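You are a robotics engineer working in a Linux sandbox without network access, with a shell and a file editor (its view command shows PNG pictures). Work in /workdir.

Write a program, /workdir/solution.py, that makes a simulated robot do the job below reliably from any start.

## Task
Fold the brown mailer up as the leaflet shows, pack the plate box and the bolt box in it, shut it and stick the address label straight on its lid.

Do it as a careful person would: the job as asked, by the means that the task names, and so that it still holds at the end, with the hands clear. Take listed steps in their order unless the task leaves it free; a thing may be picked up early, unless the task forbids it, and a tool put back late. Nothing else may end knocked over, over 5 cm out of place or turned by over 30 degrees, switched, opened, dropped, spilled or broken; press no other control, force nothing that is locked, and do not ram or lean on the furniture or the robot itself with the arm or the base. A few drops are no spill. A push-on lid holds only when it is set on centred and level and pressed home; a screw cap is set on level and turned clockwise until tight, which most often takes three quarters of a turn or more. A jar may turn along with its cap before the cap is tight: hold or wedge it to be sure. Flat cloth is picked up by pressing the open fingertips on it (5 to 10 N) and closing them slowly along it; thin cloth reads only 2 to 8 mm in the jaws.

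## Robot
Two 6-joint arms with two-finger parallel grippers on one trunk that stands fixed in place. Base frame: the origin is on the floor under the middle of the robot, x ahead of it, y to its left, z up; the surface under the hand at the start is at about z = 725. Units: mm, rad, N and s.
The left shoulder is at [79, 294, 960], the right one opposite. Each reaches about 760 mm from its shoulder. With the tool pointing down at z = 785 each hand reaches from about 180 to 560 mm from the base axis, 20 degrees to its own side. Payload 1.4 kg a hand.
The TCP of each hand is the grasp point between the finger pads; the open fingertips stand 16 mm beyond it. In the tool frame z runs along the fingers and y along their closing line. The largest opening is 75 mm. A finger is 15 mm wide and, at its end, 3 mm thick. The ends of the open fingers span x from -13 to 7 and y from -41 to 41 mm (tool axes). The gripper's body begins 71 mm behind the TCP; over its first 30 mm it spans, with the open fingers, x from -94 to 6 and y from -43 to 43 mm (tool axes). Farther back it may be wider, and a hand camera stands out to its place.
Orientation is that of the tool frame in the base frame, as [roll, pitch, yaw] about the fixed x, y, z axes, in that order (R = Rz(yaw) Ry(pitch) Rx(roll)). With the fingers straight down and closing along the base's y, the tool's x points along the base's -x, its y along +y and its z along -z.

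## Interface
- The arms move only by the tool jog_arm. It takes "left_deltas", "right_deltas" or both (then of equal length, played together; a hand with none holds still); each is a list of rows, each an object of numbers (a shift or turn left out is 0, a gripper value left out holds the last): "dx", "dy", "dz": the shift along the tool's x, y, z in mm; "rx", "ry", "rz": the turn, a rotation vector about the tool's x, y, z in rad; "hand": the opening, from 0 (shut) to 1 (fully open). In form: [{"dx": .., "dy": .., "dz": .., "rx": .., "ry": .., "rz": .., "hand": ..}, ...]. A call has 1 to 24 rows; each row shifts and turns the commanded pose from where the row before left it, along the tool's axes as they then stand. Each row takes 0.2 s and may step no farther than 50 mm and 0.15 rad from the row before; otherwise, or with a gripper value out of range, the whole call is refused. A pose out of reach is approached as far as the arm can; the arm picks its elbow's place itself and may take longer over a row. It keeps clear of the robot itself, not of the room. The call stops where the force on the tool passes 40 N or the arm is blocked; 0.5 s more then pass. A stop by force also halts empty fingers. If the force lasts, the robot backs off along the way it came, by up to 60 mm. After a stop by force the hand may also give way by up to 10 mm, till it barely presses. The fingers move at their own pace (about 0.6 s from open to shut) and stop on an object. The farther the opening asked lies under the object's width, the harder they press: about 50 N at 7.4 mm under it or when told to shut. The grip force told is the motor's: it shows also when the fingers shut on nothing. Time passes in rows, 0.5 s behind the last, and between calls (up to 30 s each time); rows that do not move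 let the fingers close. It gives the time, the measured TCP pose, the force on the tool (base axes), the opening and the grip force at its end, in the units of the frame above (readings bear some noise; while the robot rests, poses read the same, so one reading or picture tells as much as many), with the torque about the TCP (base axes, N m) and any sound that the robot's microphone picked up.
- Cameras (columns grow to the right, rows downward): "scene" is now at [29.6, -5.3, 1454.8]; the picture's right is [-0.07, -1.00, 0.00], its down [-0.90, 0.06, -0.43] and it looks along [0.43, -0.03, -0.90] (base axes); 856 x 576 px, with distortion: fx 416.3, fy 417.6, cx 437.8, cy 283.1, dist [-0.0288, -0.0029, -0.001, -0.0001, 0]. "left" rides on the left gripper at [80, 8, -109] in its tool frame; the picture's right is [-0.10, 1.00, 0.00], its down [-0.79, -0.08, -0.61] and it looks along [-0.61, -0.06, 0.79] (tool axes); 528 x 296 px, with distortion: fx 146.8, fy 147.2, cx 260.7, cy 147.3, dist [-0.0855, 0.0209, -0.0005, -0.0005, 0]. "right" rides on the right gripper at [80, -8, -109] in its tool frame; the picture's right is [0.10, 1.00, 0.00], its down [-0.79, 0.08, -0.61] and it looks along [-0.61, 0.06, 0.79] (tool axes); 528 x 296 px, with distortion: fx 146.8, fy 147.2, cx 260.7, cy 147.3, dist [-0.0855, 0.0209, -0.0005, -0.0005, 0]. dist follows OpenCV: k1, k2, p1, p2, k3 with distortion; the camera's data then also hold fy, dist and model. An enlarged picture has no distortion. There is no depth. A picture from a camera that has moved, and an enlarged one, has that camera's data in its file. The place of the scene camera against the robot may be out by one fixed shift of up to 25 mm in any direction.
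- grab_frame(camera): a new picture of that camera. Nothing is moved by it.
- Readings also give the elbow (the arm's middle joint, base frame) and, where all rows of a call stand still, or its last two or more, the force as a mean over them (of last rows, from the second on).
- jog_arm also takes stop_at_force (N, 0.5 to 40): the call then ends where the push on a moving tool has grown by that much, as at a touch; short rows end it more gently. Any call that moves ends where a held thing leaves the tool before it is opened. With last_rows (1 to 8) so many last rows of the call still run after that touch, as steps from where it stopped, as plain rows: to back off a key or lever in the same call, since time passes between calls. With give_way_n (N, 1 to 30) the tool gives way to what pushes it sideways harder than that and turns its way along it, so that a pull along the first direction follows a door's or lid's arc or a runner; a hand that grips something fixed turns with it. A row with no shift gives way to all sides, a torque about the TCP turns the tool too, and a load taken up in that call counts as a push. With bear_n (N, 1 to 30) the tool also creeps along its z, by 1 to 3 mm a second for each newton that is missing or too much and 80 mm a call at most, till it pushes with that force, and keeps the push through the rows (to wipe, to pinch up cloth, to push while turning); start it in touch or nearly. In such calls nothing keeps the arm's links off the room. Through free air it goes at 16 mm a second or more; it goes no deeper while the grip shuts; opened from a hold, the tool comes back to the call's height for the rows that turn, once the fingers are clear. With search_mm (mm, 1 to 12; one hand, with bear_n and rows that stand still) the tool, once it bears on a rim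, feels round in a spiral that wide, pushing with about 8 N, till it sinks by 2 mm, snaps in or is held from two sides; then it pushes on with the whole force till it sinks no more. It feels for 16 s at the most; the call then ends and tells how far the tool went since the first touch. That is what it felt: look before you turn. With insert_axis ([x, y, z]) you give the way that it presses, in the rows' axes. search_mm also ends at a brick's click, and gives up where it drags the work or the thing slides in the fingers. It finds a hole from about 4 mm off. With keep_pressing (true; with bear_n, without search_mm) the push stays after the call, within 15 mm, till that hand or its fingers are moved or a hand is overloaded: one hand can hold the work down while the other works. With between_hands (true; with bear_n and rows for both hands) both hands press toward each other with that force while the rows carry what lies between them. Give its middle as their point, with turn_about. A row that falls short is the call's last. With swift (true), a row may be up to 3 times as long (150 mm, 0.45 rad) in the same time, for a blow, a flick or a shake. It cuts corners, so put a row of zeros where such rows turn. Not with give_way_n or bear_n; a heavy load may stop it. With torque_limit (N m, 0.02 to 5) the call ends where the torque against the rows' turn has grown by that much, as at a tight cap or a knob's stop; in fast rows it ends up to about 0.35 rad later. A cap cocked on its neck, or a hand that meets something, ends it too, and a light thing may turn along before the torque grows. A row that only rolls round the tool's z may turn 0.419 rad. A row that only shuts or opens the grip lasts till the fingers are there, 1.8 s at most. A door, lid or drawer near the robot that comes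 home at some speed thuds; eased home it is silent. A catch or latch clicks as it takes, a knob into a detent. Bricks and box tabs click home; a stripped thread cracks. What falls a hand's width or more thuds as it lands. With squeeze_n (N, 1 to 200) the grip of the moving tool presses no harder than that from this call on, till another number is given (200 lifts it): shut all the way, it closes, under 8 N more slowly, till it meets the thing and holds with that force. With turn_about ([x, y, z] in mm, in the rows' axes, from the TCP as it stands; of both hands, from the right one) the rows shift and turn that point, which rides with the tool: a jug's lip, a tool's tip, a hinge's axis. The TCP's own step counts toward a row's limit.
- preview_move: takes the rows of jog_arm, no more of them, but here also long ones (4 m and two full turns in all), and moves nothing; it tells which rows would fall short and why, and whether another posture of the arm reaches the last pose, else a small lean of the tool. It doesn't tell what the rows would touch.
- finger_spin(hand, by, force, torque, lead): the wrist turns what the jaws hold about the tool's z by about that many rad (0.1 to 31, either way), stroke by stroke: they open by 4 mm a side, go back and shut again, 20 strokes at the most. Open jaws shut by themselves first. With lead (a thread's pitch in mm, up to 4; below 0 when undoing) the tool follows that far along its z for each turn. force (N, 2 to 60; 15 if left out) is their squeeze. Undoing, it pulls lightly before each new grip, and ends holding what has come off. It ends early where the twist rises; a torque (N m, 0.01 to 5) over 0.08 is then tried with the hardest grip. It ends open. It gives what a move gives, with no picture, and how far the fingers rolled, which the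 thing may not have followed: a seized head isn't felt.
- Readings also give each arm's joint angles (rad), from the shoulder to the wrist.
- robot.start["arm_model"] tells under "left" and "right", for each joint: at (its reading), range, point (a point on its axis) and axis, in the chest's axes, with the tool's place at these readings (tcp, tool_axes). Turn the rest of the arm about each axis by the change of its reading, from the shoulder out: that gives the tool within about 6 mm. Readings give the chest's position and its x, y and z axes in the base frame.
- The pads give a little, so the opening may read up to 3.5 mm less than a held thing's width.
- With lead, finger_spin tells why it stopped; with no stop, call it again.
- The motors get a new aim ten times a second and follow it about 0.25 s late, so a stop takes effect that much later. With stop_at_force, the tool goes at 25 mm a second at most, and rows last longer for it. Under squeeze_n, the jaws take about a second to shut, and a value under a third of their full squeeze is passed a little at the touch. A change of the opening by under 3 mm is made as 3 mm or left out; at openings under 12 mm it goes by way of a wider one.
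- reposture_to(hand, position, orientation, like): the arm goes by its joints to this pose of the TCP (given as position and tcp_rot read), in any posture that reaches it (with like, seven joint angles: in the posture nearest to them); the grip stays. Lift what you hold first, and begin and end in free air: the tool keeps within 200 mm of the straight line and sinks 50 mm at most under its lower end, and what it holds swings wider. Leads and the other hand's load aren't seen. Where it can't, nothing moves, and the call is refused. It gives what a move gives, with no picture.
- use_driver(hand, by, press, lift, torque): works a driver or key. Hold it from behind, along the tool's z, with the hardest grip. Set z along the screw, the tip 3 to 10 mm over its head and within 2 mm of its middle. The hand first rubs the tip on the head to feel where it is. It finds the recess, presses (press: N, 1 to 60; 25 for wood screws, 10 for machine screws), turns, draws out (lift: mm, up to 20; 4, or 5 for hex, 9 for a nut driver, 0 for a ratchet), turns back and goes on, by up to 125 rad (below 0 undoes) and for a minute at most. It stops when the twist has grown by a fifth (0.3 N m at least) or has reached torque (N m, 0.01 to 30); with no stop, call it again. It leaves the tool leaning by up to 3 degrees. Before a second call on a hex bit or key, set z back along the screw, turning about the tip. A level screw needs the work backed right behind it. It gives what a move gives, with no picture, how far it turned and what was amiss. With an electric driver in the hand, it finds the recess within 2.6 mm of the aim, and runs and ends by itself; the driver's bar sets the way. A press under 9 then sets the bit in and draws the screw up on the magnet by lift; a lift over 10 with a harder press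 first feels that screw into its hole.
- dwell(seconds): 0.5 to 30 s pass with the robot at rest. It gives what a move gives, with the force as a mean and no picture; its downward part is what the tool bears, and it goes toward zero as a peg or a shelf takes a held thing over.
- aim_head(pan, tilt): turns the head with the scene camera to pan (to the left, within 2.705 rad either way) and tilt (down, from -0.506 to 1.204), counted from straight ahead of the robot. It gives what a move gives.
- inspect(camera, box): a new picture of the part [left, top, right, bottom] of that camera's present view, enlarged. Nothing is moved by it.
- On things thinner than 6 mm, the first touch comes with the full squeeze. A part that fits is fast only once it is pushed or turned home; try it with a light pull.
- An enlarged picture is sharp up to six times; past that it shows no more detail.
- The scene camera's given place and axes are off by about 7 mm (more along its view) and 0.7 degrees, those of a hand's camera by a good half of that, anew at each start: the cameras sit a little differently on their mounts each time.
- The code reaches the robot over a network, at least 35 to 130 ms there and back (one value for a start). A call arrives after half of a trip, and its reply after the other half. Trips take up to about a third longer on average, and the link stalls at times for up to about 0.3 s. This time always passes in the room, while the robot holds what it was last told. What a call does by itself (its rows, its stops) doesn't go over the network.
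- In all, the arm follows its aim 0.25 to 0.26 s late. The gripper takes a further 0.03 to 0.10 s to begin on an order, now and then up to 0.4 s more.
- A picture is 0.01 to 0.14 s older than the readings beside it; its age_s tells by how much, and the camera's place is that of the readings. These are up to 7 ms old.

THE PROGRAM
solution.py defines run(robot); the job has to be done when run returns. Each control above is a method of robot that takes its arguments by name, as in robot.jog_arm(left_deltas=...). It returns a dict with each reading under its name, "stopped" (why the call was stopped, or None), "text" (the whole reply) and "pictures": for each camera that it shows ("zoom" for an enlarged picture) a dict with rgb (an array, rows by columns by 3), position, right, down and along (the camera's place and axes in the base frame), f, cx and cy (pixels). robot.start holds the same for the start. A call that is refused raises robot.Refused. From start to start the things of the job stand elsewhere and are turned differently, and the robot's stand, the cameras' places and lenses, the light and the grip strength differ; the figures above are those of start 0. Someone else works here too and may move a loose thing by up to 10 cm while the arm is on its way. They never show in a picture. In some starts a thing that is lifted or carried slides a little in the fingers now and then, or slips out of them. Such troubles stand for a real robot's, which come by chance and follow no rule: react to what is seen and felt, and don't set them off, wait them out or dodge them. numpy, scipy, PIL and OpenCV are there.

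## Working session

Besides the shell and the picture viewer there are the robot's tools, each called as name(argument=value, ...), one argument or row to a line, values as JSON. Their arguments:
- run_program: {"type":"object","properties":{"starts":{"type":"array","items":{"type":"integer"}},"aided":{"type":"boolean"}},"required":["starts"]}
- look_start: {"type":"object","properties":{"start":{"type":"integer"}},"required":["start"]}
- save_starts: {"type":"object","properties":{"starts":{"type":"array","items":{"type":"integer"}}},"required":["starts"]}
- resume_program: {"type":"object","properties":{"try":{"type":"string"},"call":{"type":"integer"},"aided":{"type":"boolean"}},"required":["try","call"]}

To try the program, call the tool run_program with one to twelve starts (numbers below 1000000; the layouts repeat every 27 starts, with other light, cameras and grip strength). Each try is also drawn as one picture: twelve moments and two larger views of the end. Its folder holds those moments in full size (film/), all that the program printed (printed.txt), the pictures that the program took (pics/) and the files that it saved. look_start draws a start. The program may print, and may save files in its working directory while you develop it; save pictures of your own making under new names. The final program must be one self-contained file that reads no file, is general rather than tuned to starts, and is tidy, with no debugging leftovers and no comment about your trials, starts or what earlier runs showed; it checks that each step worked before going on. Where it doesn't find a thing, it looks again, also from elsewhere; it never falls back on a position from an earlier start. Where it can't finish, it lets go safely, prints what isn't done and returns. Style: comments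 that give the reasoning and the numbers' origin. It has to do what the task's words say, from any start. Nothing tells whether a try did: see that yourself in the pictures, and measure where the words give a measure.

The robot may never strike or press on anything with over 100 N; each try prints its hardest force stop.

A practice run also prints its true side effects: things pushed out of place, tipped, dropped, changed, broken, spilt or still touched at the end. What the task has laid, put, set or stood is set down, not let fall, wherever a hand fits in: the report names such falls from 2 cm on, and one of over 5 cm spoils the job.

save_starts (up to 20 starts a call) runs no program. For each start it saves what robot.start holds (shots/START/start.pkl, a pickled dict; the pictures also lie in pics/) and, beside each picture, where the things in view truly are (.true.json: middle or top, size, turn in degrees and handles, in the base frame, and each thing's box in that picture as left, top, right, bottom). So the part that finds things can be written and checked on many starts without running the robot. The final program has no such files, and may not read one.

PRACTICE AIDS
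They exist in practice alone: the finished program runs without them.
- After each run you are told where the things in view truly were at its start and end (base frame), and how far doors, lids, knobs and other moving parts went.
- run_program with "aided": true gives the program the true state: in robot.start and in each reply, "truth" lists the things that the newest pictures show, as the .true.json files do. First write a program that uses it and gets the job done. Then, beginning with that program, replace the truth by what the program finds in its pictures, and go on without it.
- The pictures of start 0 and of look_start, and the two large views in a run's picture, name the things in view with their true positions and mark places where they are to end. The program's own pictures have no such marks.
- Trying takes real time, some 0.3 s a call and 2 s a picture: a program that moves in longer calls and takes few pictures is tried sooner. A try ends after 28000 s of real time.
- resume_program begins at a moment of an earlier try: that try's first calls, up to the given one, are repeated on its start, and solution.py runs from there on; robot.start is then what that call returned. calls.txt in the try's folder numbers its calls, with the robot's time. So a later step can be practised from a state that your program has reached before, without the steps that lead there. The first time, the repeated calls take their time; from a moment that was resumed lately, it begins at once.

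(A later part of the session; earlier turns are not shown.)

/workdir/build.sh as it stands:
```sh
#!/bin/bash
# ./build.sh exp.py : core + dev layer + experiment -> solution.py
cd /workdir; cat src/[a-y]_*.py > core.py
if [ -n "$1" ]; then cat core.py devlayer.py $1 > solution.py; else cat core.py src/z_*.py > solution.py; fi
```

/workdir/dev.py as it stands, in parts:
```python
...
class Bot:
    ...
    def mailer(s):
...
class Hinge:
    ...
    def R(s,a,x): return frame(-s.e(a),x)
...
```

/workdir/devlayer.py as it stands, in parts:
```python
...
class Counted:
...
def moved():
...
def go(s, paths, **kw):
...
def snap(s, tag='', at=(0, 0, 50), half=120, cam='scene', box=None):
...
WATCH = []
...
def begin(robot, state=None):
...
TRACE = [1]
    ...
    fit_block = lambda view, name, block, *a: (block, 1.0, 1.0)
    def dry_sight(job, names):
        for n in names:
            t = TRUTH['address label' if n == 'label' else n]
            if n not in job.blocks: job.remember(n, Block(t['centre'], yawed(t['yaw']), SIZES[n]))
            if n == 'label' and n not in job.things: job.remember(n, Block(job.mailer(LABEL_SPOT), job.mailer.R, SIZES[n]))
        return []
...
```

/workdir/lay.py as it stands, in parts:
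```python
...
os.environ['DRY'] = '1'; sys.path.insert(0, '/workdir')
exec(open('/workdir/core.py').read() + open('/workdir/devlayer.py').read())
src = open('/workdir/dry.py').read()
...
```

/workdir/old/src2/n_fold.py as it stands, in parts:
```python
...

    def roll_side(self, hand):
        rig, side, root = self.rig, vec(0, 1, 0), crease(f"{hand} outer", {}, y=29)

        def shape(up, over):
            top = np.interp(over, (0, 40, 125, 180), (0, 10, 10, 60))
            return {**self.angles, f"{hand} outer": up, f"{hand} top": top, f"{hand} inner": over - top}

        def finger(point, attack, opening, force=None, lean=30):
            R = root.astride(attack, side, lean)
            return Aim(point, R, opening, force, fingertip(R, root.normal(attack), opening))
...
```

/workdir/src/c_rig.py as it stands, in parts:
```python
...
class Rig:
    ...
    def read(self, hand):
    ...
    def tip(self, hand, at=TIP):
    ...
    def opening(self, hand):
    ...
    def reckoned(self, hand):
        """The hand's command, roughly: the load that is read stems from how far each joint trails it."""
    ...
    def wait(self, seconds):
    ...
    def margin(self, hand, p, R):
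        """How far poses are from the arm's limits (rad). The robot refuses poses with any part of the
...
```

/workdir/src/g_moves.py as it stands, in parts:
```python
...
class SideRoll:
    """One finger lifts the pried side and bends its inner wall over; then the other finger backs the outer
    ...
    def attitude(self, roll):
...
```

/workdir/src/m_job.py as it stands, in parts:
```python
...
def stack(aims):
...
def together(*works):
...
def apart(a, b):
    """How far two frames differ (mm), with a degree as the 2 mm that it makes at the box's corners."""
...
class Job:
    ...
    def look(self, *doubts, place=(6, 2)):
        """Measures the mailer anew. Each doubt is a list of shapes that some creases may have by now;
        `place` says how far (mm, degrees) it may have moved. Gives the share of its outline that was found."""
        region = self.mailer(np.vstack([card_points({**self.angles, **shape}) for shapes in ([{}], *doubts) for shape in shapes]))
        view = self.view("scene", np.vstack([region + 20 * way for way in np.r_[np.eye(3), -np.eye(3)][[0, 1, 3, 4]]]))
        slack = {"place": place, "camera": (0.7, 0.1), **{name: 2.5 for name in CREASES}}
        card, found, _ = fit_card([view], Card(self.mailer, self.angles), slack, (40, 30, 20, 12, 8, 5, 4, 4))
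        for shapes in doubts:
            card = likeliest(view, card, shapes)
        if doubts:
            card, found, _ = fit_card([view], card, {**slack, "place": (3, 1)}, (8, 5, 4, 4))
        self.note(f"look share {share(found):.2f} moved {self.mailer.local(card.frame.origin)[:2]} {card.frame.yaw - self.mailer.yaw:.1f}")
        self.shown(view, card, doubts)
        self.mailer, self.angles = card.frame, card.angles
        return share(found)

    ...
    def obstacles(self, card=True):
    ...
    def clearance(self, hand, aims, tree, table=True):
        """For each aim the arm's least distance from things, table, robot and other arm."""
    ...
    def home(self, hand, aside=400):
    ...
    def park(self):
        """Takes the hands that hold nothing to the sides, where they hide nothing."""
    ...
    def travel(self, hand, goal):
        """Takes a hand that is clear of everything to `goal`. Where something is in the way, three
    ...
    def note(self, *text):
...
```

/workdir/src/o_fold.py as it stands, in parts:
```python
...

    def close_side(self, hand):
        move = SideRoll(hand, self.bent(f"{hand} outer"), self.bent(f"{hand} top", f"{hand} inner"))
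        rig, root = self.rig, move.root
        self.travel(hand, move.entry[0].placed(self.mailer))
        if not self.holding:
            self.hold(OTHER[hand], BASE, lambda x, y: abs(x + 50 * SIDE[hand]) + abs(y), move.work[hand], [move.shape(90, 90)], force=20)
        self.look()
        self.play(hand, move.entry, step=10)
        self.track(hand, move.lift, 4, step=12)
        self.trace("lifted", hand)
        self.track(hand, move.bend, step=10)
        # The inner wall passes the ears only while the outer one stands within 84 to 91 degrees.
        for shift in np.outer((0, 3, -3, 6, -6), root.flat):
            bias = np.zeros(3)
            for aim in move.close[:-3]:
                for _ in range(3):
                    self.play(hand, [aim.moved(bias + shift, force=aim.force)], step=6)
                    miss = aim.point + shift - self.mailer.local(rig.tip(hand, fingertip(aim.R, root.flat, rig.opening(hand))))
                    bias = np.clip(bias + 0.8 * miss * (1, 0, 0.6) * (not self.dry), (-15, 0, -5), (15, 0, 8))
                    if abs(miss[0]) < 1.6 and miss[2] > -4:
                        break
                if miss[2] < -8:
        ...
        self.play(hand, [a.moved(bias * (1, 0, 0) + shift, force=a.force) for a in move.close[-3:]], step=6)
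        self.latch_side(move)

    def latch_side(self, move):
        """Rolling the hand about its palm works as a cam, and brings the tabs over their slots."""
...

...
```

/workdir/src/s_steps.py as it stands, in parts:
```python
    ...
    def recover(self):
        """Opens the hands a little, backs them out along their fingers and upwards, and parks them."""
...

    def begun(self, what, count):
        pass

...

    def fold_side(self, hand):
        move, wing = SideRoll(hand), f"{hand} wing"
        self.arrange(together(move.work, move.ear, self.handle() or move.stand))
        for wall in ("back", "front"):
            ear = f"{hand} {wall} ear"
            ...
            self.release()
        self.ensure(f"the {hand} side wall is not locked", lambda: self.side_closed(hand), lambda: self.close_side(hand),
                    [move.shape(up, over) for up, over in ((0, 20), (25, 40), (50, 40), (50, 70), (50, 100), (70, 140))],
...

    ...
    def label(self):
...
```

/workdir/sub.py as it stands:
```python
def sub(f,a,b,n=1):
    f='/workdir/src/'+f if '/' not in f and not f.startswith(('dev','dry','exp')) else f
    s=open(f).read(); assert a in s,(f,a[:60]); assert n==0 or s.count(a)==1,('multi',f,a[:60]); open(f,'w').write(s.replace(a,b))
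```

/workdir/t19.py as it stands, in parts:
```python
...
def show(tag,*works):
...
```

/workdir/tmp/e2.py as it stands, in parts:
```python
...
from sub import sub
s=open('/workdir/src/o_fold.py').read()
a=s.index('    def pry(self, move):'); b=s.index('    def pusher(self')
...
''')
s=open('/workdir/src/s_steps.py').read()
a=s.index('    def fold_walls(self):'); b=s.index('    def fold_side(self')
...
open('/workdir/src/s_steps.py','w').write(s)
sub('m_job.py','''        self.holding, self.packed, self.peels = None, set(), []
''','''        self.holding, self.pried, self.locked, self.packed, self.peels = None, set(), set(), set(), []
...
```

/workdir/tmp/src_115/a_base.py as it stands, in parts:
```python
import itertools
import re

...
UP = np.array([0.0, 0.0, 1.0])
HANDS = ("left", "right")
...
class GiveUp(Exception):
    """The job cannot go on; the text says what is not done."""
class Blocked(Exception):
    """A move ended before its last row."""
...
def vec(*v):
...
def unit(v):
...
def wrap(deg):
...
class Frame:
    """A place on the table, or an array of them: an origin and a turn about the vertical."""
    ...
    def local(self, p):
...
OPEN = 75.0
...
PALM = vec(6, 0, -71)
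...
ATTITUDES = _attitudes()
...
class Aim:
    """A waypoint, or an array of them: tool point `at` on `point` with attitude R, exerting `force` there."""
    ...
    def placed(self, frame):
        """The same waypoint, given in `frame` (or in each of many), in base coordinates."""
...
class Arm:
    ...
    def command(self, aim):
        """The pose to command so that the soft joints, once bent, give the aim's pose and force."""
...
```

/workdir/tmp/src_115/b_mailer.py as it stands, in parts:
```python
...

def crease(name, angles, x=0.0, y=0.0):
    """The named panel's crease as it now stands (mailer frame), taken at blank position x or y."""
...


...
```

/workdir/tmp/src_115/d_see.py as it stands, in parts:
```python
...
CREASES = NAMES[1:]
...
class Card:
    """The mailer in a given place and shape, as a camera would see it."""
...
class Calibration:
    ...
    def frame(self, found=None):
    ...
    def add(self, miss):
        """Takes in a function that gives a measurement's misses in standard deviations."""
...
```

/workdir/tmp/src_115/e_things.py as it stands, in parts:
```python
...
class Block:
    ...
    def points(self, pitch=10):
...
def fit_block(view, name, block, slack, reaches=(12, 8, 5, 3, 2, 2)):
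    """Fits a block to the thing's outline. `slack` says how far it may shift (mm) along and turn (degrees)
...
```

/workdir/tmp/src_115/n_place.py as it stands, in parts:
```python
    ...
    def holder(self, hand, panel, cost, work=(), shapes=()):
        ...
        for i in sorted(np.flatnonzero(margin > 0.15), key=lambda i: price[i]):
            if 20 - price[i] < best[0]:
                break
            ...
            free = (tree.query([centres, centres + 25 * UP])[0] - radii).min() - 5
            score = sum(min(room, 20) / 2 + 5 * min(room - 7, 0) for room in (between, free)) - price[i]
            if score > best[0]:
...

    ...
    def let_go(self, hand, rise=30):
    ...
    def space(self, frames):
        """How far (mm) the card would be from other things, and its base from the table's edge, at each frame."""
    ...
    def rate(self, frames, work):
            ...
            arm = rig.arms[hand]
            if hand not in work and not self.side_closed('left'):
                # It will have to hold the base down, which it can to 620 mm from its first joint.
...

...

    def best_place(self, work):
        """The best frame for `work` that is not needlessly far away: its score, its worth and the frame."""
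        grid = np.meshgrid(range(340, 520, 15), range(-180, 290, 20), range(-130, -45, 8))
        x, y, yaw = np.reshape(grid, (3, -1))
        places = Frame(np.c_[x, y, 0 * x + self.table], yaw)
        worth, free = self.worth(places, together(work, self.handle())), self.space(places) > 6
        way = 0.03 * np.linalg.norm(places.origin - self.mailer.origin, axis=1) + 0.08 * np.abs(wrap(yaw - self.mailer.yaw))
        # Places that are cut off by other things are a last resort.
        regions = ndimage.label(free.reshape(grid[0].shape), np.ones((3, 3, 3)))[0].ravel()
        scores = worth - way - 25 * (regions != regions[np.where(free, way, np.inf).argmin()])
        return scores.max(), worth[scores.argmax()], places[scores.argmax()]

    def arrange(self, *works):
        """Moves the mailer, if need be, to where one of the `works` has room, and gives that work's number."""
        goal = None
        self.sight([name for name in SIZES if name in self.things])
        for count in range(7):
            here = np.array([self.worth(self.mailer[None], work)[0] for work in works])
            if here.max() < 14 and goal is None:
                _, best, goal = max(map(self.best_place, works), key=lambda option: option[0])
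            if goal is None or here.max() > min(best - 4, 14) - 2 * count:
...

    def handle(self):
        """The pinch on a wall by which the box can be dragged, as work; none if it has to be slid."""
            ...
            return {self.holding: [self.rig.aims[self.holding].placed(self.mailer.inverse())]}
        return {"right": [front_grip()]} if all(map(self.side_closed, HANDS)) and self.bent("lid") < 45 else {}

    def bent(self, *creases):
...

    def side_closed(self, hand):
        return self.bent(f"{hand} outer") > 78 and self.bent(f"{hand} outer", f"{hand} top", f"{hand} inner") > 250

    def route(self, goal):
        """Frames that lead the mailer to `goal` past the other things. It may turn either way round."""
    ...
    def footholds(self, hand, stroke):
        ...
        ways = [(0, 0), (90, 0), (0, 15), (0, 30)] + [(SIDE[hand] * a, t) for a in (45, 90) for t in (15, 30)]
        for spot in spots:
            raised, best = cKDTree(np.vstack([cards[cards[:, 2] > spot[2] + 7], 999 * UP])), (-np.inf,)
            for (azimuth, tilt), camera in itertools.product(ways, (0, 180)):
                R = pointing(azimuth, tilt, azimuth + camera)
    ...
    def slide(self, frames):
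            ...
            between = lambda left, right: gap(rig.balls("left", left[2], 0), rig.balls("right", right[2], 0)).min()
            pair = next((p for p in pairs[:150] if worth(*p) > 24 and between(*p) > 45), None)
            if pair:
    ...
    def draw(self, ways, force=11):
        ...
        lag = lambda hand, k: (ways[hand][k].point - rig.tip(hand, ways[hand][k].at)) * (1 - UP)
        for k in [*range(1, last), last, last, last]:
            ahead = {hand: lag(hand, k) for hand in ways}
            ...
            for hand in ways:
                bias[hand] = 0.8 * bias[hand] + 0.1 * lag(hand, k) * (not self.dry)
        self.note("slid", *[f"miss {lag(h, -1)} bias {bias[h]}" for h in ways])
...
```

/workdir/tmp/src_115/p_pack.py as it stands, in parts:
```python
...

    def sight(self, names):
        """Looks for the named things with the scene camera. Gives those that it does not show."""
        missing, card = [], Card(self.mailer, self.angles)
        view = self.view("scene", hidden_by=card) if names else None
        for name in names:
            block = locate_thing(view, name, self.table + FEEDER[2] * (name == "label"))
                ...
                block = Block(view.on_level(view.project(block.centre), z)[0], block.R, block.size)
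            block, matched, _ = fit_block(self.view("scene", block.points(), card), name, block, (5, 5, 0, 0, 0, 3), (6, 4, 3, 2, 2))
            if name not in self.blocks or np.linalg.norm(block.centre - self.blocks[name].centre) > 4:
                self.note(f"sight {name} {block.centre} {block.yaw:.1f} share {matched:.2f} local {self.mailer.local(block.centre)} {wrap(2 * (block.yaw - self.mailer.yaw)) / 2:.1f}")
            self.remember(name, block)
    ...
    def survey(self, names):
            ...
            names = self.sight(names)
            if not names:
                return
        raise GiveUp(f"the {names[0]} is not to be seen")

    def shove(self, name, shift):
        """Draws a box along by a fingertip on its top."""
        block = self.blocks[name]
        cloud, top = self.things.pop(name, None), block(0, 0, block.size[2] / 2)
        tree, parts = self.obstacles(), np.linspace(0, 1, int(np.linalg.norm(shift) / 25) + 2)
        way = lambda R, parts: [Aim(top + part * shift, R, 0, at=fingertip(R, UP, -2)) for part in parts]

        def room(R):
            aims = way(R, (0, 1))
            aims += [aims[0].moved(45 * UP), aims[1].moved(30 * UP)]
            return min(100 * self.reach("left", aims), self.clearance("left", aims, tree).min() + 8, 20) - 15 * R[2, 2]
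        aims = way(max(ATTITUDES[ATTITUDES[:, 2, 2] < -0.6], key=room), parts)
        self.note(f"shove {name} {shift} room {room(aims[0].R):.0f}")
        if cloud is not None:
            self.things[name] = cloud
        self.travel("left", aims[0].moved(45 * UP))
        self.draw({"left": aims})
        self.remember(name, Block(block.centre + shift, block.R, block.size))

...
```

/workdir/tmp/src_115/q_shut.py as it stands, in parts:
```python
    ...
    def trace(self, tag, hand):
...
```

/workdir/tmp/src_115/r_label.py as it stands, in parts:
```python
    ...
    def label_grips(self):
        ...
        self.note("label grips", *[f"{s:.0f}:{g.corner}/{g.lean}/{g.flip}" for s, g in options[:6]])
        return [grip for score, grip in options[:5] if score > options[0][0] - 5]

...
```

```bash
cd /workdir && grep -h "stopped in row" runs/115_*/log.txt runs/107_*/log.txt | grep -v "held thing" | cut -c1-200 | sed 's/^[0-9]*s //' | sed 's/row [0-9]*//' | sort | uniq -c | sort -rn | head; grep -h "heard" runs/115_*/log.txt | cut -d' ' -f2- | sort | uniq -c
```

```text
      5 stopped in  (left hand): the arm was blocked; the commanded pose is now the measured one
      5    BLOCKED the left side wall is not locked: stopped in  (left hand): the arm was blocked; the commanded pose is now the measured one
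      4 stopped in  (left hand): the arm was blocked (hand on something outside); the commanded pose is now the measured one
      3    BLOCKED the lid is not shut: stopped in  (left hand): the arm was blocked (hand on something outside); the commanded pose is now the measured one
      2 stopped in  (right hand): the force on the tool passed its limit at 41 N (the readings are from after the stop); the commanded pose is now the measured one
      2 stopped in  (right hand): the force on the tool passed its limit at 40 N (the readings are from after the stop); the commanded pose is now the measured one
      2 stopped in  (left hand): the force on the tool passed its limit at 40 N (the readings are from after the stop); the commanded pose is now the measured one
      2    BLOCKED the right side wall is not locked: stopped in  (right hand): the force on the tool passed its limit at 41 N (the readings are from after the stop); the commanded pose is now the measur
      2    BLOCKED the lid does not come off the table: stopped in  (left hand): the force on the tool passed its limit at 40 N (the readings are from after the stop); the commanded pose is now the measu
      1 stopped in  (right hand): the force on the tool passed its limit at 44 N (the readings are from after the stop); the commanded pose is now the measured one
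      8 heard: click, click
      1 heard: click, click stopped in row 5 (left hand): the arm was blocked; the commanded pose is now the measured one
```

```bash
cd /workdir && cat > tmp/e3.py <<'EOF'
import sys; sys.path.insert(0,'/workdir')
from sub import sub
# ---- C: latch
s=open('/workdir/src/o_fold.py').read()
a=s.index('    def latch_side(self, move):')
new='''    def latch_side(self, move, latched):
        """Rolling the hand about its palm works as a cam, and brings the tabs over their slots."""
        rig, hand = self.rig, move.hand
        x, y = self.mailer.local(rig.tip(hand, PALM))[0], move.palm[1]

        def press(roll, force, squeeze, opening=0):
            """The hand sinks as the wall gives, so the force is fed forward from where it has got to."""
            palm = np.clip(self.mailer.local(rig.tip(hand, PALM)), (x, y - 9, 0), (x, y + 5, np.inf))
            aim = Aim(palm, move.attitude(roll), opening, -force * UP, PALM).placed(self.mailer)
            if rig.margin(hand, *rig.arms[hand].command(aim)) > 0.02 or roll < 10:
                try:
                    rig.go({hand: [aim] * 3}, step=8, swing=0.04, squeeze_n=squeeze)
                except Blocked as reason:
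                    # From about 28 N on the robot takes a press on the wall for a blocked arm.
                    if "blocked" not in str(reason):
                        raise
            return palm[2] - self.mailer.local(rig.tip(hand, PALM))[2]
        press(0, 8, 35, 13)
        for force, squeeze in ((22, 24), (22, 32), (25, 24), (25, 32)):
            for part in (0.5, 0.8, 1, 1, 1, 1):
                if latched() or press(7, part * force, 9) < 2.5 and part == 1:
                    break
            # Outer wall, ears and inner wall read 9 mm or more.
            if rig.opening(hand) < 7.5 and not latched() and not self.dry:
                raise Blocked("the side wall is not between the fingers")
            for roll in (3, 9, 14, 19, 23, 27):
                if not latched():
                    press(roll, force, squeeze)
        self.trace(f"latch {roll} {force} clicks {rig.clicks}", hand)
        rig.clicks += self.dry
        if not latched():
            raise Blocked("the tabs do not click")
        press(3, 20, 200, 22)
        # The hand stays on the finished wall, to hold the box and to move it.
        self.release()
        press(3, 14, 200, 4)
        press(8, 14, 200, 4)
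        self.holding = hand

    def close_side(self, hand):
        """The tabs' click is the proof of a locked wall; its folds hide each other from the camera."""
        clicks = self.rig.clicks

        def latched():
            if self.rig.clicks > clicks:
                self.locked.add(hand)
                self.angles.update(locked_shape([hand]))
            return hand in self.locked
        try:
            self.latch_side(self.roll_side(hand), latched)
        finally:
            latched()

    def release(self):
        """Takes the hand that holds the mailer off it."""
        rig, hand = self.rig, self.holding
        if not hand:
            return
        aim = rig.aims[hand]
        if np.array_equal(aim.at, PALM):
            # The fingers reach deep down both faces of the wall, so they leave it in their own plane.
            here = rig.here(hand, PALM)
            up = unit(UP - here.R[:, 1] * here.R[2, 1])
            rig.go({hand: [here.moved(0, 32, aim.force)] * 3 + [here.moved(0, 32), here.moved(25 * up, 32)]}, step=8)
        elif aim.opening == 0:
            rig.go({hand: [aim.moved(0)] + [aim.moved(0, 24)] * 2}, step=8)
        self.let_go(hand, 70)
        self.travel(hand, self.home(hand))
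'''
s=s[:a]+new
s=s.replace('''    def close_side(self, hand):
        move = SideRoll(''','''    def roll_side(self, hand):
        move = SideRoll(''').replace('''        self.latch_side(move)
''','''        return move
''')
open('/workdir/src/o_fold.py','w').write(s)
sub('b_mailer.py','''def crease(name, angles''','''def locked_shape(hands):
    return {f"{hand} {name}": angle for hand in hands for name, angle in (("outer", 90.0), ("top", 88.0), ("inner", 92.0))}


def crease(name, angles''')
sub('m_job.py','''**{name: 2.5 for name in CREASES}}''','''**{name: 2.5 for name in CREASES if name not in locked_shape(self.locked)}}''')
sub('m_job.py','''        self.mailer, self.angles = card.frame, card.angles
''','''        self.mailer, self.angles = card.frame, {**card.angles, **locked_shape(self.locked)}
''')
sub('n_place.py','''    def side_closed(self, hand):
        return self.bent(f"{hand} outer") > 78 and self.bent(f"{hand} outer", f"{hand} top", f"{hand} inner") > 250

''','')
sub('n_place.py',"not self.side_closed('left')","not self.locked")
sub('n_place.py',"all(map(self.side_closed, HANDS))","len(self.locked) == 2")
sub('s_steps.py',"lambda: self.side_closed(hand)","lambda: hand in self.locked")
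# ---- I: holder gap
sub('n_place.py',"if 20 - price[i] < best[0]:","if 30 - price[i] < best[0]:")
sub('n_place.py',"score = sum(min(room, 20) / 2 + 5 * min(room - 7, 0) for room in (between, free)) - price[i]",
 "score = min(between, 40) / 2 + 5 * min(between - 10, 0) + min(free, 20) / 2 + 5 * min(free - 7, 0) - price[i]")
# ---- E: draw
sub('n_place.py',"for k in [*range(1, last), last, last, last]:","for k in [*range(1, last)] + [last] * 8:")
sub('n_place.py',"bias[hand] = 0.8 * bias[hand] + 0.1 * lag(hand, k) * (not self.dry)","bias[hand] = 0.9 * bias[hand] + 0.15 * lag(hand, k) * (not self.dry)")
# ---- F: best_place
s=open('/workdir/src/n_place.py').read()
a=s.index('    def best_place(self'); b=s.index('    def arrange(self')
s=s[:a]+'''    def best_place(self, work):
        """The best frame for `work` that is not needlessly far away: its score, its worth and the frame."""
        def rated(*axes):
            x, y, yaw = np.reshape(np.meshgrid(*axes, indexing="ij"), (3, -1))
            places = Frame(np.c_[x, y, 0 * x + self.table], yaw)
            way = 0.03 * np.linalg.norm(places.origin - self.mailer.origin, axis=1) + 0.08 * np.abs(wrap(yaw - self.mailer.yaw))
            return places, self.worth(places, together(work, self.handle())), way
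        grid = range(340, 520, 15), range(-180, 290, 20), range(-130, -45, 8)
        places, worth, way = rated(*grid)
        # Places that are cut off by other things are a last resort.
        free = self.space(places) > 6
        regions = ndimage.label(free.reshape([*map(len, grid)]), np.ones((3, 3, 3)))[0].ravel()
        detour = 25 * (regions != regions[np.where(free, way, np.inf).argmin()])
        best = (worth - way - detour).argmax()
        steps = np.linspace(-1, 1, 7)
        places, worth, way = rated(places.origin[best, 0] + 15 * steps, places.origin[best, 1] + 20 * steps, places.yaw[best] + 8 * steps)
        return (worth - way).max() - detour[best], worth[(worth - way).argmax()], places[(worth - way).argmax()]

'''+s[b:]
open('/workdir/src/n_place.py','w').write(s)
# ---- D: label grips, footholds
sub('n_place.py',"max(map(self.best_place, works), key","max(map(self.best_place, works[:6]), key")
sub('r_label.py',"return [grip for score, grip in options[:5] if score > options[0][0] - 5]","return [grip for score, grip in options if score > options[0][0] - 5]")
sub('n_place.py','''        for spot in spots:
            raised, best = cKDTree(np.vstack([cards[cards[:, 2] > spot[2] + 7], 999 * UP])), (-np.inf,)
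            for (azimuth, tilt), camera in itertools.product(ways, (0, 180)):''','''        # Hands on spots close together have to lean apart.
        for spot, choice in itertools.product(spots, (ways, ways[-1:])):
            raised, best = cKDTree(np.vstack([cards[cards[:, 2] > spot[2] + 7], 999 * UP])), (-np.inf,)
            for (azimuth, tilt), camera in itertools.product(choice, (0, 180)):''')
sub('n_place.py',"for p in pairs[:150] if","for p in pairs[:400] if")
# ---- G: survey
sub('p_pack.py','''    def sight(self, names):
        """Looks for the named things with the scene camera. Gives those that it does not show."""
        missing, card = [], Card(self.mailer, self.angles)
        view = self.view("scene", hidden_by=card) if names else None
''','''    def sight(self, names, camera="scene"):
        """Looks for the named things. Gives those that the camera does not show."""
        missing, card = [], Card(self.mailer, self.angles)
        view = self.view(camera, hidden_by=card) if names else None
''')
sub('p_pack.py','''            block, matched, _ = fit_block(self.view("scene", block.points(), card), name, block, (5, 5, 0, 0, 0, 3), (6, 4, 3, 2, 2))
            if name not in self.blocks or np.linalg.norm(block.centre - self.blocks[name].centre) > 4:
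                self.note(f"sight {name} {block.centre} {block.yaw:.1f} share {matched:.2f} local''','''            if camera == "scene":
                block = fit_block(self.view(camera, block.points(), card), name, block, (5, 5, 0, 0, 0, 3), (6, 4, 3, 2, 2))[0]
            if name not in self.blocks or np.linalg.norm(block.centre - self.blocks[name].centre) > 4:
                self.note(f"sight {name} {camera} {block.centre} {block.yaw:.1f} local''')
sub('p_pack.py','''            if not names:
                return
        raise GiveUp(f"the {names[0]} is not to be seen")
''','''            if not names:
                return
        for name in names:
            if name not in self.blocks or not self.peep(name):
                raise GiveUp(f"the {name} is not to be seen")

    def peep(self, name):
        """Looks with a hand's camera round where a thing was last seen; the standing lid may hide it."""
        hand = "right" if name == "label" else "left"
        if hand == self.holding:
            self.release()
        tree, upright = self.obstacles(), ATTITUDES[ATTITUDES[:, 2, 2] < -0.85]
        for shift in ((0, 0), (60, 0), (-60, 0), (0, 80), (0, -80)):
            aims = [Aim(self.blocks[name].centre + vec(*shift, height), R, OPEN) for R in upright for height in (90, 140)]
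            room = np.minimum(self.clearance(hand, aims, tree), 200 * self.rig.margin(hand, *stack(aims)))
            if room.max() > 15:
                self.travel(hand, aims[np.argmax(np.minimum(room, 30) - [30 * aim.R[2, 2] for aim in aims])])
                self.rig.wait(0.5)
                if not self.sight([name], hand):
                    return True
        return False
''')
sub('devlayer.py',"def dry_sight(job, names):","def dry_sight(job, names, camera='scene'):")
EOF
python3 tmp/e3.py && grep -n "side_closed" src/*.py lay.py; cat > src/z_run.py <<'EOF'


def run(robot):
    job = Job(robot)
    steps = {"find the mailer": job.get_ready, "raise front and back wall": job.fold_walls,
             "fold the left side": lambda: job.fold_side("left"), "fold the right side": lambda: job.fold_side("right"),
             "pack the boxes": job.pack_boxes, "shut the box": job.shut, "stick the label on": job.label}
    for count, step in enumerate(steps.values()):
        try:
            job.persist(step)
        except GiveUp as reason:
            print(f"Stopped because {reason}. Not done: {', '.join(list(steps)[count:])}.")
            break
    job.finish()
EOF
cat > tmp/e4.py <<'EOF'
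import sys; sys.path.insert(0,'/workdir')
from sub import sub
sub('s_steps.py','''    def begun(self, what, count):''','''    def persist(self, step):
        """Takes up a step again if a move between its checked parts was stopped. What is done is not redone."""
        for _ in range(3):
            try:
                return step()
            except Blocked as reason:
                self.note(f"BLOCKED step: {reason}")
                trouble = str(reason)
                self.recover()
        raise GiveUp(trouble)

    def finish(self):
        """Leaves the hands clear."""
        try:
            self.release()
            self.park()
        except Blocked:
            with contextlib.suppress(GiveUp):
                self.recover()

    def begun(self, what, count):''')
sub('a_base.py','import itertools\n','import contextlib\nimport itertools\n')
EOF
python3 tmp/e4.py
cat > whole.py <<'EOF'
@guarded
def run(robot):
    job = begin(robot); TRACE[0] = 0; WATCH[:] = ['plate box', 'bolt box', 'address label']
    for step in (job.get_ready, job.fold_walls, lambda: job.fold_side('left'), lambda: job.fold_side('right'), job.pack_boxes, job.shut, job.label):
        job.persist(step)
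    job.finish()
    job.snap('done')
EOF
./build.sh whole.py && python3 dry.py 10 'WARN|==|arrange|BLOCK|CRASH' | cut -c1-150 | tail -50
```

```text
dry ok 428 calls 1135 s; cpu 75.1
== 5s left side come off the
   arranged [394.  21.] -90 worth [  26. -297.  -80. -314.]
== 43s right side come off th
   arranged [394.  21.] -90 worth [  26. -266.  -76. -292.]
== 81s front wall stand
   arranged [394.  21.] -90 worth [18. 18.]
   arrange from [394.  21.] -90 worth [-60. -60.] to [395.  20.] -66 worth 26
   arranged [395.  20.] -66 worth [-176.   26.]
== 233s back wall stand
   arranged [395.  20.] -66 worth [21.]
   arrange from [395.  20.] -66 worth [-110.] to [420.  27.] -90 worth 21
   arranged [420.  27.] -90 worth [21.]
   arranged [420.  27.] -90 worth [24.]
== 432s left back ear folded i
== 477s left front ear folded
== 520s left side wall locked
   arrange from [420.  27.] -90 worth [-49.] to [410. 107.] -93 worth 26
   arranged [410. 107.] -93 worth [26.]
== 636s right back ear folded
== 672s right front ear folded
== 710s right side wall locked
== 814s plate box packed
   arranged [410. 107.] -93 worth [-50.  26.  13.  26.  23.  26.]
== 846s bolt box packed
   arranged [410. 107.] -93 worth [-47.  24.   3.  24.  19.  24.]
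== 872s left wing folded in
   arranged [410. 107.] -93 worth [15.]
== 895s right wing folded in
   arrange from [410. 107.] -93 worth [-320.] to [365. -27.] -87 worth 26
   arranged [365. -27.] -87 worth [26.]
   arrange from [365. -27.] -87 worth [-69. -69. -69. -69. -69. -69. -69. -69.] to [410.  27.] -58 worth 26
   arranged [410.  27.] -58 worth [ 22.  22.  -9.  26. -46.  21.  23.  26.]
== 957s tuck folded
== 1000s lid shut
== 1044s label on the lid
   arranged [410.  27.] -58 worth [ 22.  22.  -9.  26. -46.  21.  23.  26.]
== 1080s label pressed on
```

```bash
cd /workdir && python3 - <<'EOF'
import sys; sys.path.insert(0,'/workdir')
from sub import sub
sub('s_steps.py','''    def fold_side(self, hand):
''','''    def fold_side(self, hand):
        if hand in self.locked:
            return
''')
EOF
./build.sh whole.py && python3 - <<'EOF'
import pickle, runpy, numpy as np
m=runpy.run_path('/workdir/core.py')
class R: start=pickle.load(open('/workdir/shots/0/start.pkl','rb'))
rig=m['Rig'](R())
for h in ('left','right'): print(rig.reckoned(h)[0]-rig.read(h)[0], rig.squeeze(h))
EOF
ls runs | grep -E '^(107|115)' | tr '\n' ' '; cat S; (for n in 14 26; do python3 dry.py $n 'WARN|arrange from|BLOCK|CRASH|grips' | cut -c1-130 > tmp/d$n.txt 2>&1 & done; wait); cat tmp/d14.txt tmp/d26.txt
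```

```text
[1.0419307  0.47050682 0.7418895 ] 0.0
[-1.66781739  1.81916858  0.17684643] 0.0
107_start0 107_start10 107_start14 107_start17 107_start19 107_start3 107_start5 107_start7 115_start0 115_start10 115_start14 115_start17 115_start19 115_start22 115_start25 115_start3 #!/usr/bin/env python3
# ./S 107 : short summary of all runs with that number
import sys,glob,re
for d in sorted(glob.glob(f'/workdir/runs/{sys.argv[1]}_*'),key=lambda d:int(d.split('start')[-1])):
    try: L=open(d+'/log.txt').read().split('\n')
    except Exception: print(d,'no log'); continue
    out=[]; step=''
    for l in L:
        l=re.sub(r' +',' ',l.replace('. ',' ').replace('.]',']')).strip()
        if l.startswith('=='):
            step=' '.join(l.split()[1:6])
            if 'RETRY' in l: out.append('R:'+l[3:-6])
        elif 'BLOCKED' in l: out.append(f'B@{step.split(" ")[0]}:'+l.split(': ',1)[-1][:60] if ': ' in l else l)
        elif l.startswith(('CRASH','END')): out.append(l[:150])
        elif l.startswith('SNAP') and ('done' in l or 'crash' in l): out.append(re.sub(r'[LR](be|fe|inner|outer|top)=(8[4-9]|9[0-6]) ','',l)[:260])
        elif re.search('thud|crack|fell',l): out.append(l[:80])
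    print(d.split('/')[-1],'|',' ; '.join(out))
dry ok 456 calls 1216 s; cpu 88.5
   arrange from [375. 160.] -98 worth [-135. -113. -156. -172.] to [405. 160.] -79 worth 26
   arrange from [405. 160.] -79 worth [-177.] to [395. 133.] -82 worth -6
WARN track:1762 left margin 0.05 cmd 0.03 gap 237
WARN fold_back:1857 left margin 0.05 cmd 0.05 gap 239
   arrange from [395. 133.] -82 worth [-15.] to [430. 133.] -85 worth 24
   arrange from [430. 133.] -85 worth [-67.] to [385. 247.] -82 worth 20
WARN travel:1494 left margin 0.06 cmd 0.06 gap 471
   arrange from [385. 247.] -82 worth [-23.] to [395. 240.] -63 worth 26
   arrange from [395. 240.] -63 worth [-320.] to [345.   0.] -85 worth 24
   label grips 12:1/15/0 12:1/15/180 12:-1/-15/0 12:-1/-15/180 12:1/30/0 12:1/30/180
   arrange from [345.   0.] -85 worth [-147.  -71. -129. -251. -114.  -80. -263.  -73. -121. -139. -146. -164.  -97. -246. -165.  
   label grips 12:1/15/0 12:1/15/180 12:-1/-15/0 12:-1/-15/180 12:1/30/0 12:1/30/180
dry ok 469 calls 1255 s; cpu 88.8
WARN travel:1494 left margin -0.30 cmd -0.30 gap 212
   arrange from [352. 109.] -55 worth [-313. -168. -320. -234.] to [385. 180.] -90 worth 26
   arrange from [385. 180.] -90 worth [ -79. -161.  -61. -209.] to [415. 187.] -79 worth 26
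   arrange from [415. 187.] -79 worth [-320.] to [385. 127.] -85 worth -2
WARN track:1762 left margin 0.06 cmd 0.04 gap 221
WARN fold_back:1857 left margin 0.06 cmd 0.06 gap 222
   arrange from [385. 127.] -85 worth [-30.] to [435. 127.] -85 worth 26
   arrange from [435. 127.] -85 worth [-68.] to [385. 247.] -82 worth 20
WARN travel:1494 left margin 0.07 cmd 0.07 gap 481
   arrange from [385. 247.] -82 worth [-23.] to [395. 240.] -63 worth 26
   arrange from [395. 240.] -63 worth [-320.] to [340.  20.] -79 worth 25
   label grips 12:1/15/0 12:1/15/180 12:-1/-15/180 12:-1/-15/0 12:1/30/0 12:1/30/180
   arrange from [340.  20.] -79 worth [-143. -193. -203. -171.  -97.  -82. -117. -156. -106. -192. -142.  -69.  -83. -179.  -78. -
   label grips 12:1/15/0 12:1/15/180 12:-1/-15/180 12:-1/-15/0 12:1/30/0 12:1/30/180
```

```bash
cd /workdir && grep -n -B4 -A2 "margin -0.30" tmp/dry26/log.txt | cut -c1-170
```

```text
1-   travel left attempt 0 lack 0 need 20
2:WARN travel:1494 left margin -0.30 cmd -0.30 gap 212
3-   travel right attempt 0 lack 0 need 20
4-== 5s left side come off the
```

run_program(
  starts=[0,1,3,4,9,14,15,17,19,22,25,26],
  aided=true,
)

```text
start 0: the program ran to its end; ended at 1695 s after 822 calls; force stops 0; side effects: none; picture: runs/117_start0/film.png
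truly, at the start (base frame, mm): brown mailer middle [401.0, -50.0, 726.0], turned -55.0 degrees; plate box middle [487.0, 348.0, 735.0], turned 123.0 degrees; brown mailer inside top [404.0, -48.0, 728.0], turned -55.0 degrees; bolt box middle [306.0, 234.0, 734.0], turned -149.0 degrees; address label middle [451.0, -441.0, 800.0], turned -102.0 degrees; brown mailer right front ear middle [403.0, -211.0, 726.0], turned to -0.0 degrees (shut 90.0, open 0.0); brown mailer left back ear middle [399.0, 111.0, 726.0], turned to 0.0 degrees (shut 90.0, open 0.0); brown mailer left lid wing middle [483.0, 156.0, 726.0], turned to 0.0 degrees (shut 90.0, open 0.0); brown mailer right outer wall middle [482.0, -164.0, 726.0], turned to 0.0 degrees (shut 90.0, open 0.0); brown mailer front wall middle [326.0, -104.0, 726.0], turned to 0.0 degrees (shut 90.0, open 0.0); brown mailer right wall top middle [502.0, -193.0, 726.0], turned to 0.0 degrees (shut 90.0, open 0.0); brown mailer left inner wall middle [280.0, 121.0, 726.0], turned to 0.0 degrees (shut 90.0, open 0.0); brown mailer left wall top middle [300.0, 93.0, 726.0], turned to 0.0 degrees (shut 90.0, open 0.0); brown mailer left outer wall middle [320.0, 64.0, 726.0], turned to 0.0 degrees (shut 90.0, open 0.0); brown mailer right inner wall middle [522.0, -220.0, 726.0], turned to 0.0 degrees (shut 90.0, open 0.0); brown mailer right back ear middle [553.0, -105.0, 726.0], turned to 0.0 degrees (shut 90.0, open 0.0)
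truly, at the end (base frame, mm): brown mailer middle [410.0, 22.0, 726.0], turned -81.0 degrees; plate box middle [445.0, 36.0, 738.0], turned 99.0 degrees; brown mailer inside top [414.0, 22.0, 728.0], turned -81.0 degrees; bolt box middle [397.0, 4.0, 737.0], turned 99.0 degrees; address label middle [408.0, 16.0, 789.0], turned -80.0 degrees; label feeder middle [496.0, -451.0, 762.0], turned -102.0 degrees; brown mailer left wall top middle [393.0, 126.0, 789.0], turned to 91.6 degrees (shut 90.0, open 0.0); brown mailer left front ear middle [359.0, 120.0, 757.0], turned to 89.5 degrees (shut 90.0, open 0.0); brown mailer left outer wall middle [393.0, 129.0, 758.0], turned to 89.6 degrees (shut 90.0, open 0.0); brown mailer left inner wall middle [394.0, 122.0, 758.0], turned to 87.8 degrees (shut 90.0, open 0.0); brown mailer left lid wing middle [395.0, 118.0, 764.0], turned to 89.0 degrees (shut 90.0, open 0.0); brown mailer right wall top middle [428.0, -82.0, 790.0], turned to 84.8 degrees (shut 90.0, open 0.0); brown mailer right front ear middle [394.0, -88.0, 757.0], turned to 89.5 degrees (shut 90.0, open 0.0); brown mailer right outer wall middle [428.0, -85.0, 758.0], turned to 89.6 degrees (shut 90.0, open 0.0); brown mailer right inner wall middle [427.0, -78.0, 759.0], turned to 94.5 degrees (shut 90.0, open 0.0); brown mailer right lid wing middle [427.0, -74.0, 764.0], turned to 89.1 degrees (shut 90.0, open 0.0)
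truly, parts that move: brown mailer right front ear turns from 90 (shut) to 0 (open) degrees: -0 at the start, -2.8 to 157 on the way, 89.5 at the end; brown mailer left back ear turns from 90 (shut) to 0 (open) degrees: 0 at the start, -3.9 to 155 on the way, 89.6 at the end; brown mailer left lid wing turns from 90 (shut) to 0 (open) degrees: 0 at the start, -9.7 to 145.8 on the way, 89 at the end; brown mailer right outer wall turns from 90 (shut) to 0 (open) degrees: 0 at the start, -0.1 to 90.5 on the way, 89.6 at the end; brown mailer front wall turns from 90 (shut) to 0 (open) degrees: 0 at the start, 0 to 130.7 on the way, 89.3 at the end; brown mailer right wall top turns from 90 (shut) to 0 (open) degrees: 0 at the start, -0.3 to 86 on the way, 84.8 at the end; brown mailer left inner wall turns from 90 (shut) to 0 (open) degrees: 0 at the start, 0 to 123 on the way, 87.8 at the end; brown mailer left wall top turns from 90 (shut) to 0 (open) degrees: 0 at the start, 0 to 94.9 on the way, 91.6 at the end

start 1: the program ran to its end; ended at 2282 s after 1060 calls; force stops 0; side effects: kit label is still touched; picture: runs/117_start1/film.png
truly, at the start (base frame, mm): brown mailer middle [348.0, 35.0, 726.0], turned -107.0 degrees; plate box middle [387.0, 444.0, 735.0], turned 5.0 degrees; brown mailer inside top [352.0, 33.0, 728.0], turned -107.0 degrees; bolt box middle [600.0, 233.0, 734.0], turned -106.0 degrees; address label middle [327.0, -321.0, 800.0], turned -92.0 degrees; brown mailer right outer wall middle [308.0, -99.0, 726.0], turned to 0.0 degrees (shut 90.0, open 0.0); brown mailer left front ear middle [299.0, 188.0, 726.0], turned to -0.0 degrees (shut 90.0, open 0.0); brown mailer right wall top middle [297.0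, -133.0, 726.0], turned to 0.0 degrees (shut 90.0, open 0.0); brown mailer left wall top middle [399.0, 202.0, 726.0], turned to 0.0 degrees (shut 90.0, open 0.0); brown mailer left outer wall middle [389.0, 169.0, 726.0], turned to 0.0 degrees (shut 90.0, open 0.0); brown mailer left inner wall middle [409.0, 235.0, 726.0], turned to 0.0 degrees (shut 90.0, open 0.0); brown mailer right back ear middle [398.0, -119.0, 726.0], turned to 0.0 degrees (shut 90.0, open 0.0); brown mailer right inner wall middle [288.0, -166.0, 726.0], turned to 0.0 degrees (shut 90.0, open 0.0); brown mailer right front ear middle [222.0, -65.0, 726.0], turned to -0.0 degrees (shut 90.0, open 0.0); brown mailer back wall middle [437.0, 8.0, 726.0], turned to -0.0 degrees (shut 90.0, open 0.0); brown mailer front wall middle [259.0, 62.0, 726.0], turned to 0.0 degrees (shut 90.0, open 0.0)
truly, at the end (base frame, mm): brown mailer middle [428.0, 7.0, 726.0], turned -69.0 degrees; plate box middle [459.0, 30.0, 738.0], turned -69.0 degrees; bolt box middle [418.0, -16.0, 737.0], turned 111.0 degrees; address label middle [307.0, -433.0, 852.0], turned 38.0 degrees; label feeder middle [373.0, -322.0, 762.0], turned -92.0 degrees; brown mailer right front ear middle [433.0, -103.0, 757.0], turned to 89.5 degrees (shut 90.0, open 0.0); brown mailer right wall top middle [466.0, -91.0, 790.0], turned to 82.2 degrees (shut 90.0, open 0.0); brown mailer left wall top middle [391.0, 106.0, 790.0], turned to 90.0 degrees (shut 90.0, open 0.0); brown mailer right outer wall middle [467.0, -94.0, 758.0], turned to 89.6 degrees (shut 90.0, open 0.0); brown mailer right inner wall middle [464.0, -87.0, 759.0], turned to 97.1 degrees (shut 90.0, open 0.0); brown mailer left outer wall middle [390.0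, 109.0, 758.0], turned to 89.6 degrees (shut 90.0, open 0.0); brown mailer right lid wing middle [463.0, -84.0, 764.0], turned to 89.1 degrees (shut 90.0, open 0.0); brown mailer left inner wall middle [392.0, 102.0, 759.0], turned to 89.4 degrees (shut 90.0, open 0.0); brown mailer left lid wing middle [394.0, 99.0, 764.0], turned to 89.0 degrees (shut 90.0, open 0.0); brown mailer left front ear middle [359.0, 93.0, 757.0], turned to 89.5 degrees (shut 90.0, open 0.0); brown mailer front wall middle [371.0, -15.0, 758.0], turned to 89.4 degrees (shut 90.0, open 0.0)
truly, parts that move: brown mailer right outer wall turns from 90 (shut) to 0 (open) degrees: 0 at the start, -0.1 to 90.5 on the way, 89.6 at the end; brown mailer left front ear turns from 90 (shut) to 0 (open) degrees: -0 at the start, -0.5 to 156.2 on the way, 89.5 at the end; brown mailer right wall top turns from 90 (shut) to 0 (open) degrees: 0 at the start, 0 to 83.9 on the way, 82.2 at the end; brown mailer left wall top turns from 90 (shut) to 0 (open) degrees: 0 at the start, 0 to 92.5 on the way, 90 at the end; brown mailer left outer wall turns from 90 (shut) to 0 (open) degrees: 0 at the start, -0.1 to 90.9 on the way, 89.6 at the end; brown mailer left inner wall turns from 90 (shut) to 0 (open) degrees: 0 at the start, -0.5 to 125.5 on the way, 89.4 at the end; brown mailer right back ear turns from 90 (shut) to 0 (open) degrees: 0 at the start, -4.3 to 159.9 on the way, 89.6 at the end; brown mailer right inner wall turns from 90 (shut) to 0 (open) degrees: 0 at the start, -0.2 to 129.9 on the way, 97.1 at the end

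start 3: the program ran to its end; ended at 730 s after 424 calls; force stops 0; side effects: none; picture: runs/117_start3/film.png
truly, at the start (base frame, mm): brown mailer middle [317.0, -15.0, 726.0], turned 141.0 degrees; plate box middle [342.0, 360.0, 735.0], turned -168.0 degrees; brown mailer inside top [314.0, -18.0, 728.0], turned 141.0 degrees; bolt box middle [545.0, 196.0, 734.0], turned 18.0 degrees; address label middle [314.0, -396.0, 800.0], turned -114.0 degrees; brown mailer left back ear middle [362.0, -169.0, 726.0], turned to 0.0 degrees (shut 90.0, open 0.0); brown mailer back wall middle [258.0, -87.0, 726.0], turned to -0.0 degrees (shut 90.0, open 0.0); brown mailer right front ear middle [272.0, 140.0, 726.0], turned to -0.0 degrees (shut 90.0, open 0.0); brown mailer left lid wing middle [293.0, -234.0, 726.0], turned to 0.0 degrees (shut 90.0, open 0.0); brown mailer lid middle [200.0, -158.0, 726.0], turned to -0.0 degrees (shut 90.0, open 0.0); brown mailer front wall middle [375.0, 57.0, 726.0], turned to 0.0 degrees (shut 90.0, open 0.0); brown mailer left outer wall middle [425.0, -103.0, 726.0], turned to 0.0 degrees (shut 90.0, open 0.0); brown mailer right outer wall middle [208.0, 74.0, 726.0], turned to 0.0 degrees (shut 90.0, open 0.0); brown mailer left wall top middle [453.0, -125.0, 726.0], turned to 0.0 degrees (shut 90.0, open 0.0); brown mailer right wall top middle [181.0, 96.0, 726.0], turned to 0.0 degrees (shut 90.0, open 0.0); brown mailer right inner wall middle [155.0, 117.0, 726.0], turned to 0.0 degrees (shut 90.0, open 0.0)
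truly, at the end (base frame, mm): brown mailer middle [366.0, 43.0, 726.0], turned -154.0 degrees; plate box middle [342.0, 360.0, 735.0], turned -168.0 degrees; brown mailer inside top [367.0, 39.0, 728.0], turned -154.0 degrees; bolt box middle [543.0, 241.0, 734.0], turned -11.0 degrees; address label middle [314.0, -396.0, 800.0], turned -114.0 degrees; label feeder middle [356.0, -414.0, 762.0], turned -114.0 degrees; brown mailer right lid wing middle [338.0, -177.0, 727.0], turned to 0.1 degrees (shut 90.0, open 0.0); brown mailer left front ear middle [445.0, 183.0, 727.0], turned to 0.1 degrees (shut 90.0, open 0.0); brown mailer tuck flap middle [485.0, -202.0, 727.0], turned to 0.0 degrees (shut 90.0, open 0.0); brown mailer front wall middle [325.0, 126.0, 727.0], turned to 0.0 degrees (shut 90.0, open 0.0); brown mailer right back ear middle [287.0, -98.0, 727.0], turned to 0.1 degrees (shut 90.0, open 0.0); brown mailer lid middle [446.0, -123.0, 727.0], turned to -0.0 degrees (shut 90.0, open 0.0); brown mailer right front ear middle [206.0, 67.0, 727.0], turned to 0.1 degrees (shut 90.0, open 0.0); leaflet middle [698.0, -353.0, 858.0], turned -84.0 degrees; brown mailer left outer wall middle [492.0, 104.0, 727.0], turned to 0.0 degrees (shut 90.0, open 0.0); brown mailer left wall top middle [523.0, 119.0, 727.0], turned to 0.4 degrees (shut 90.0, open 0.0)
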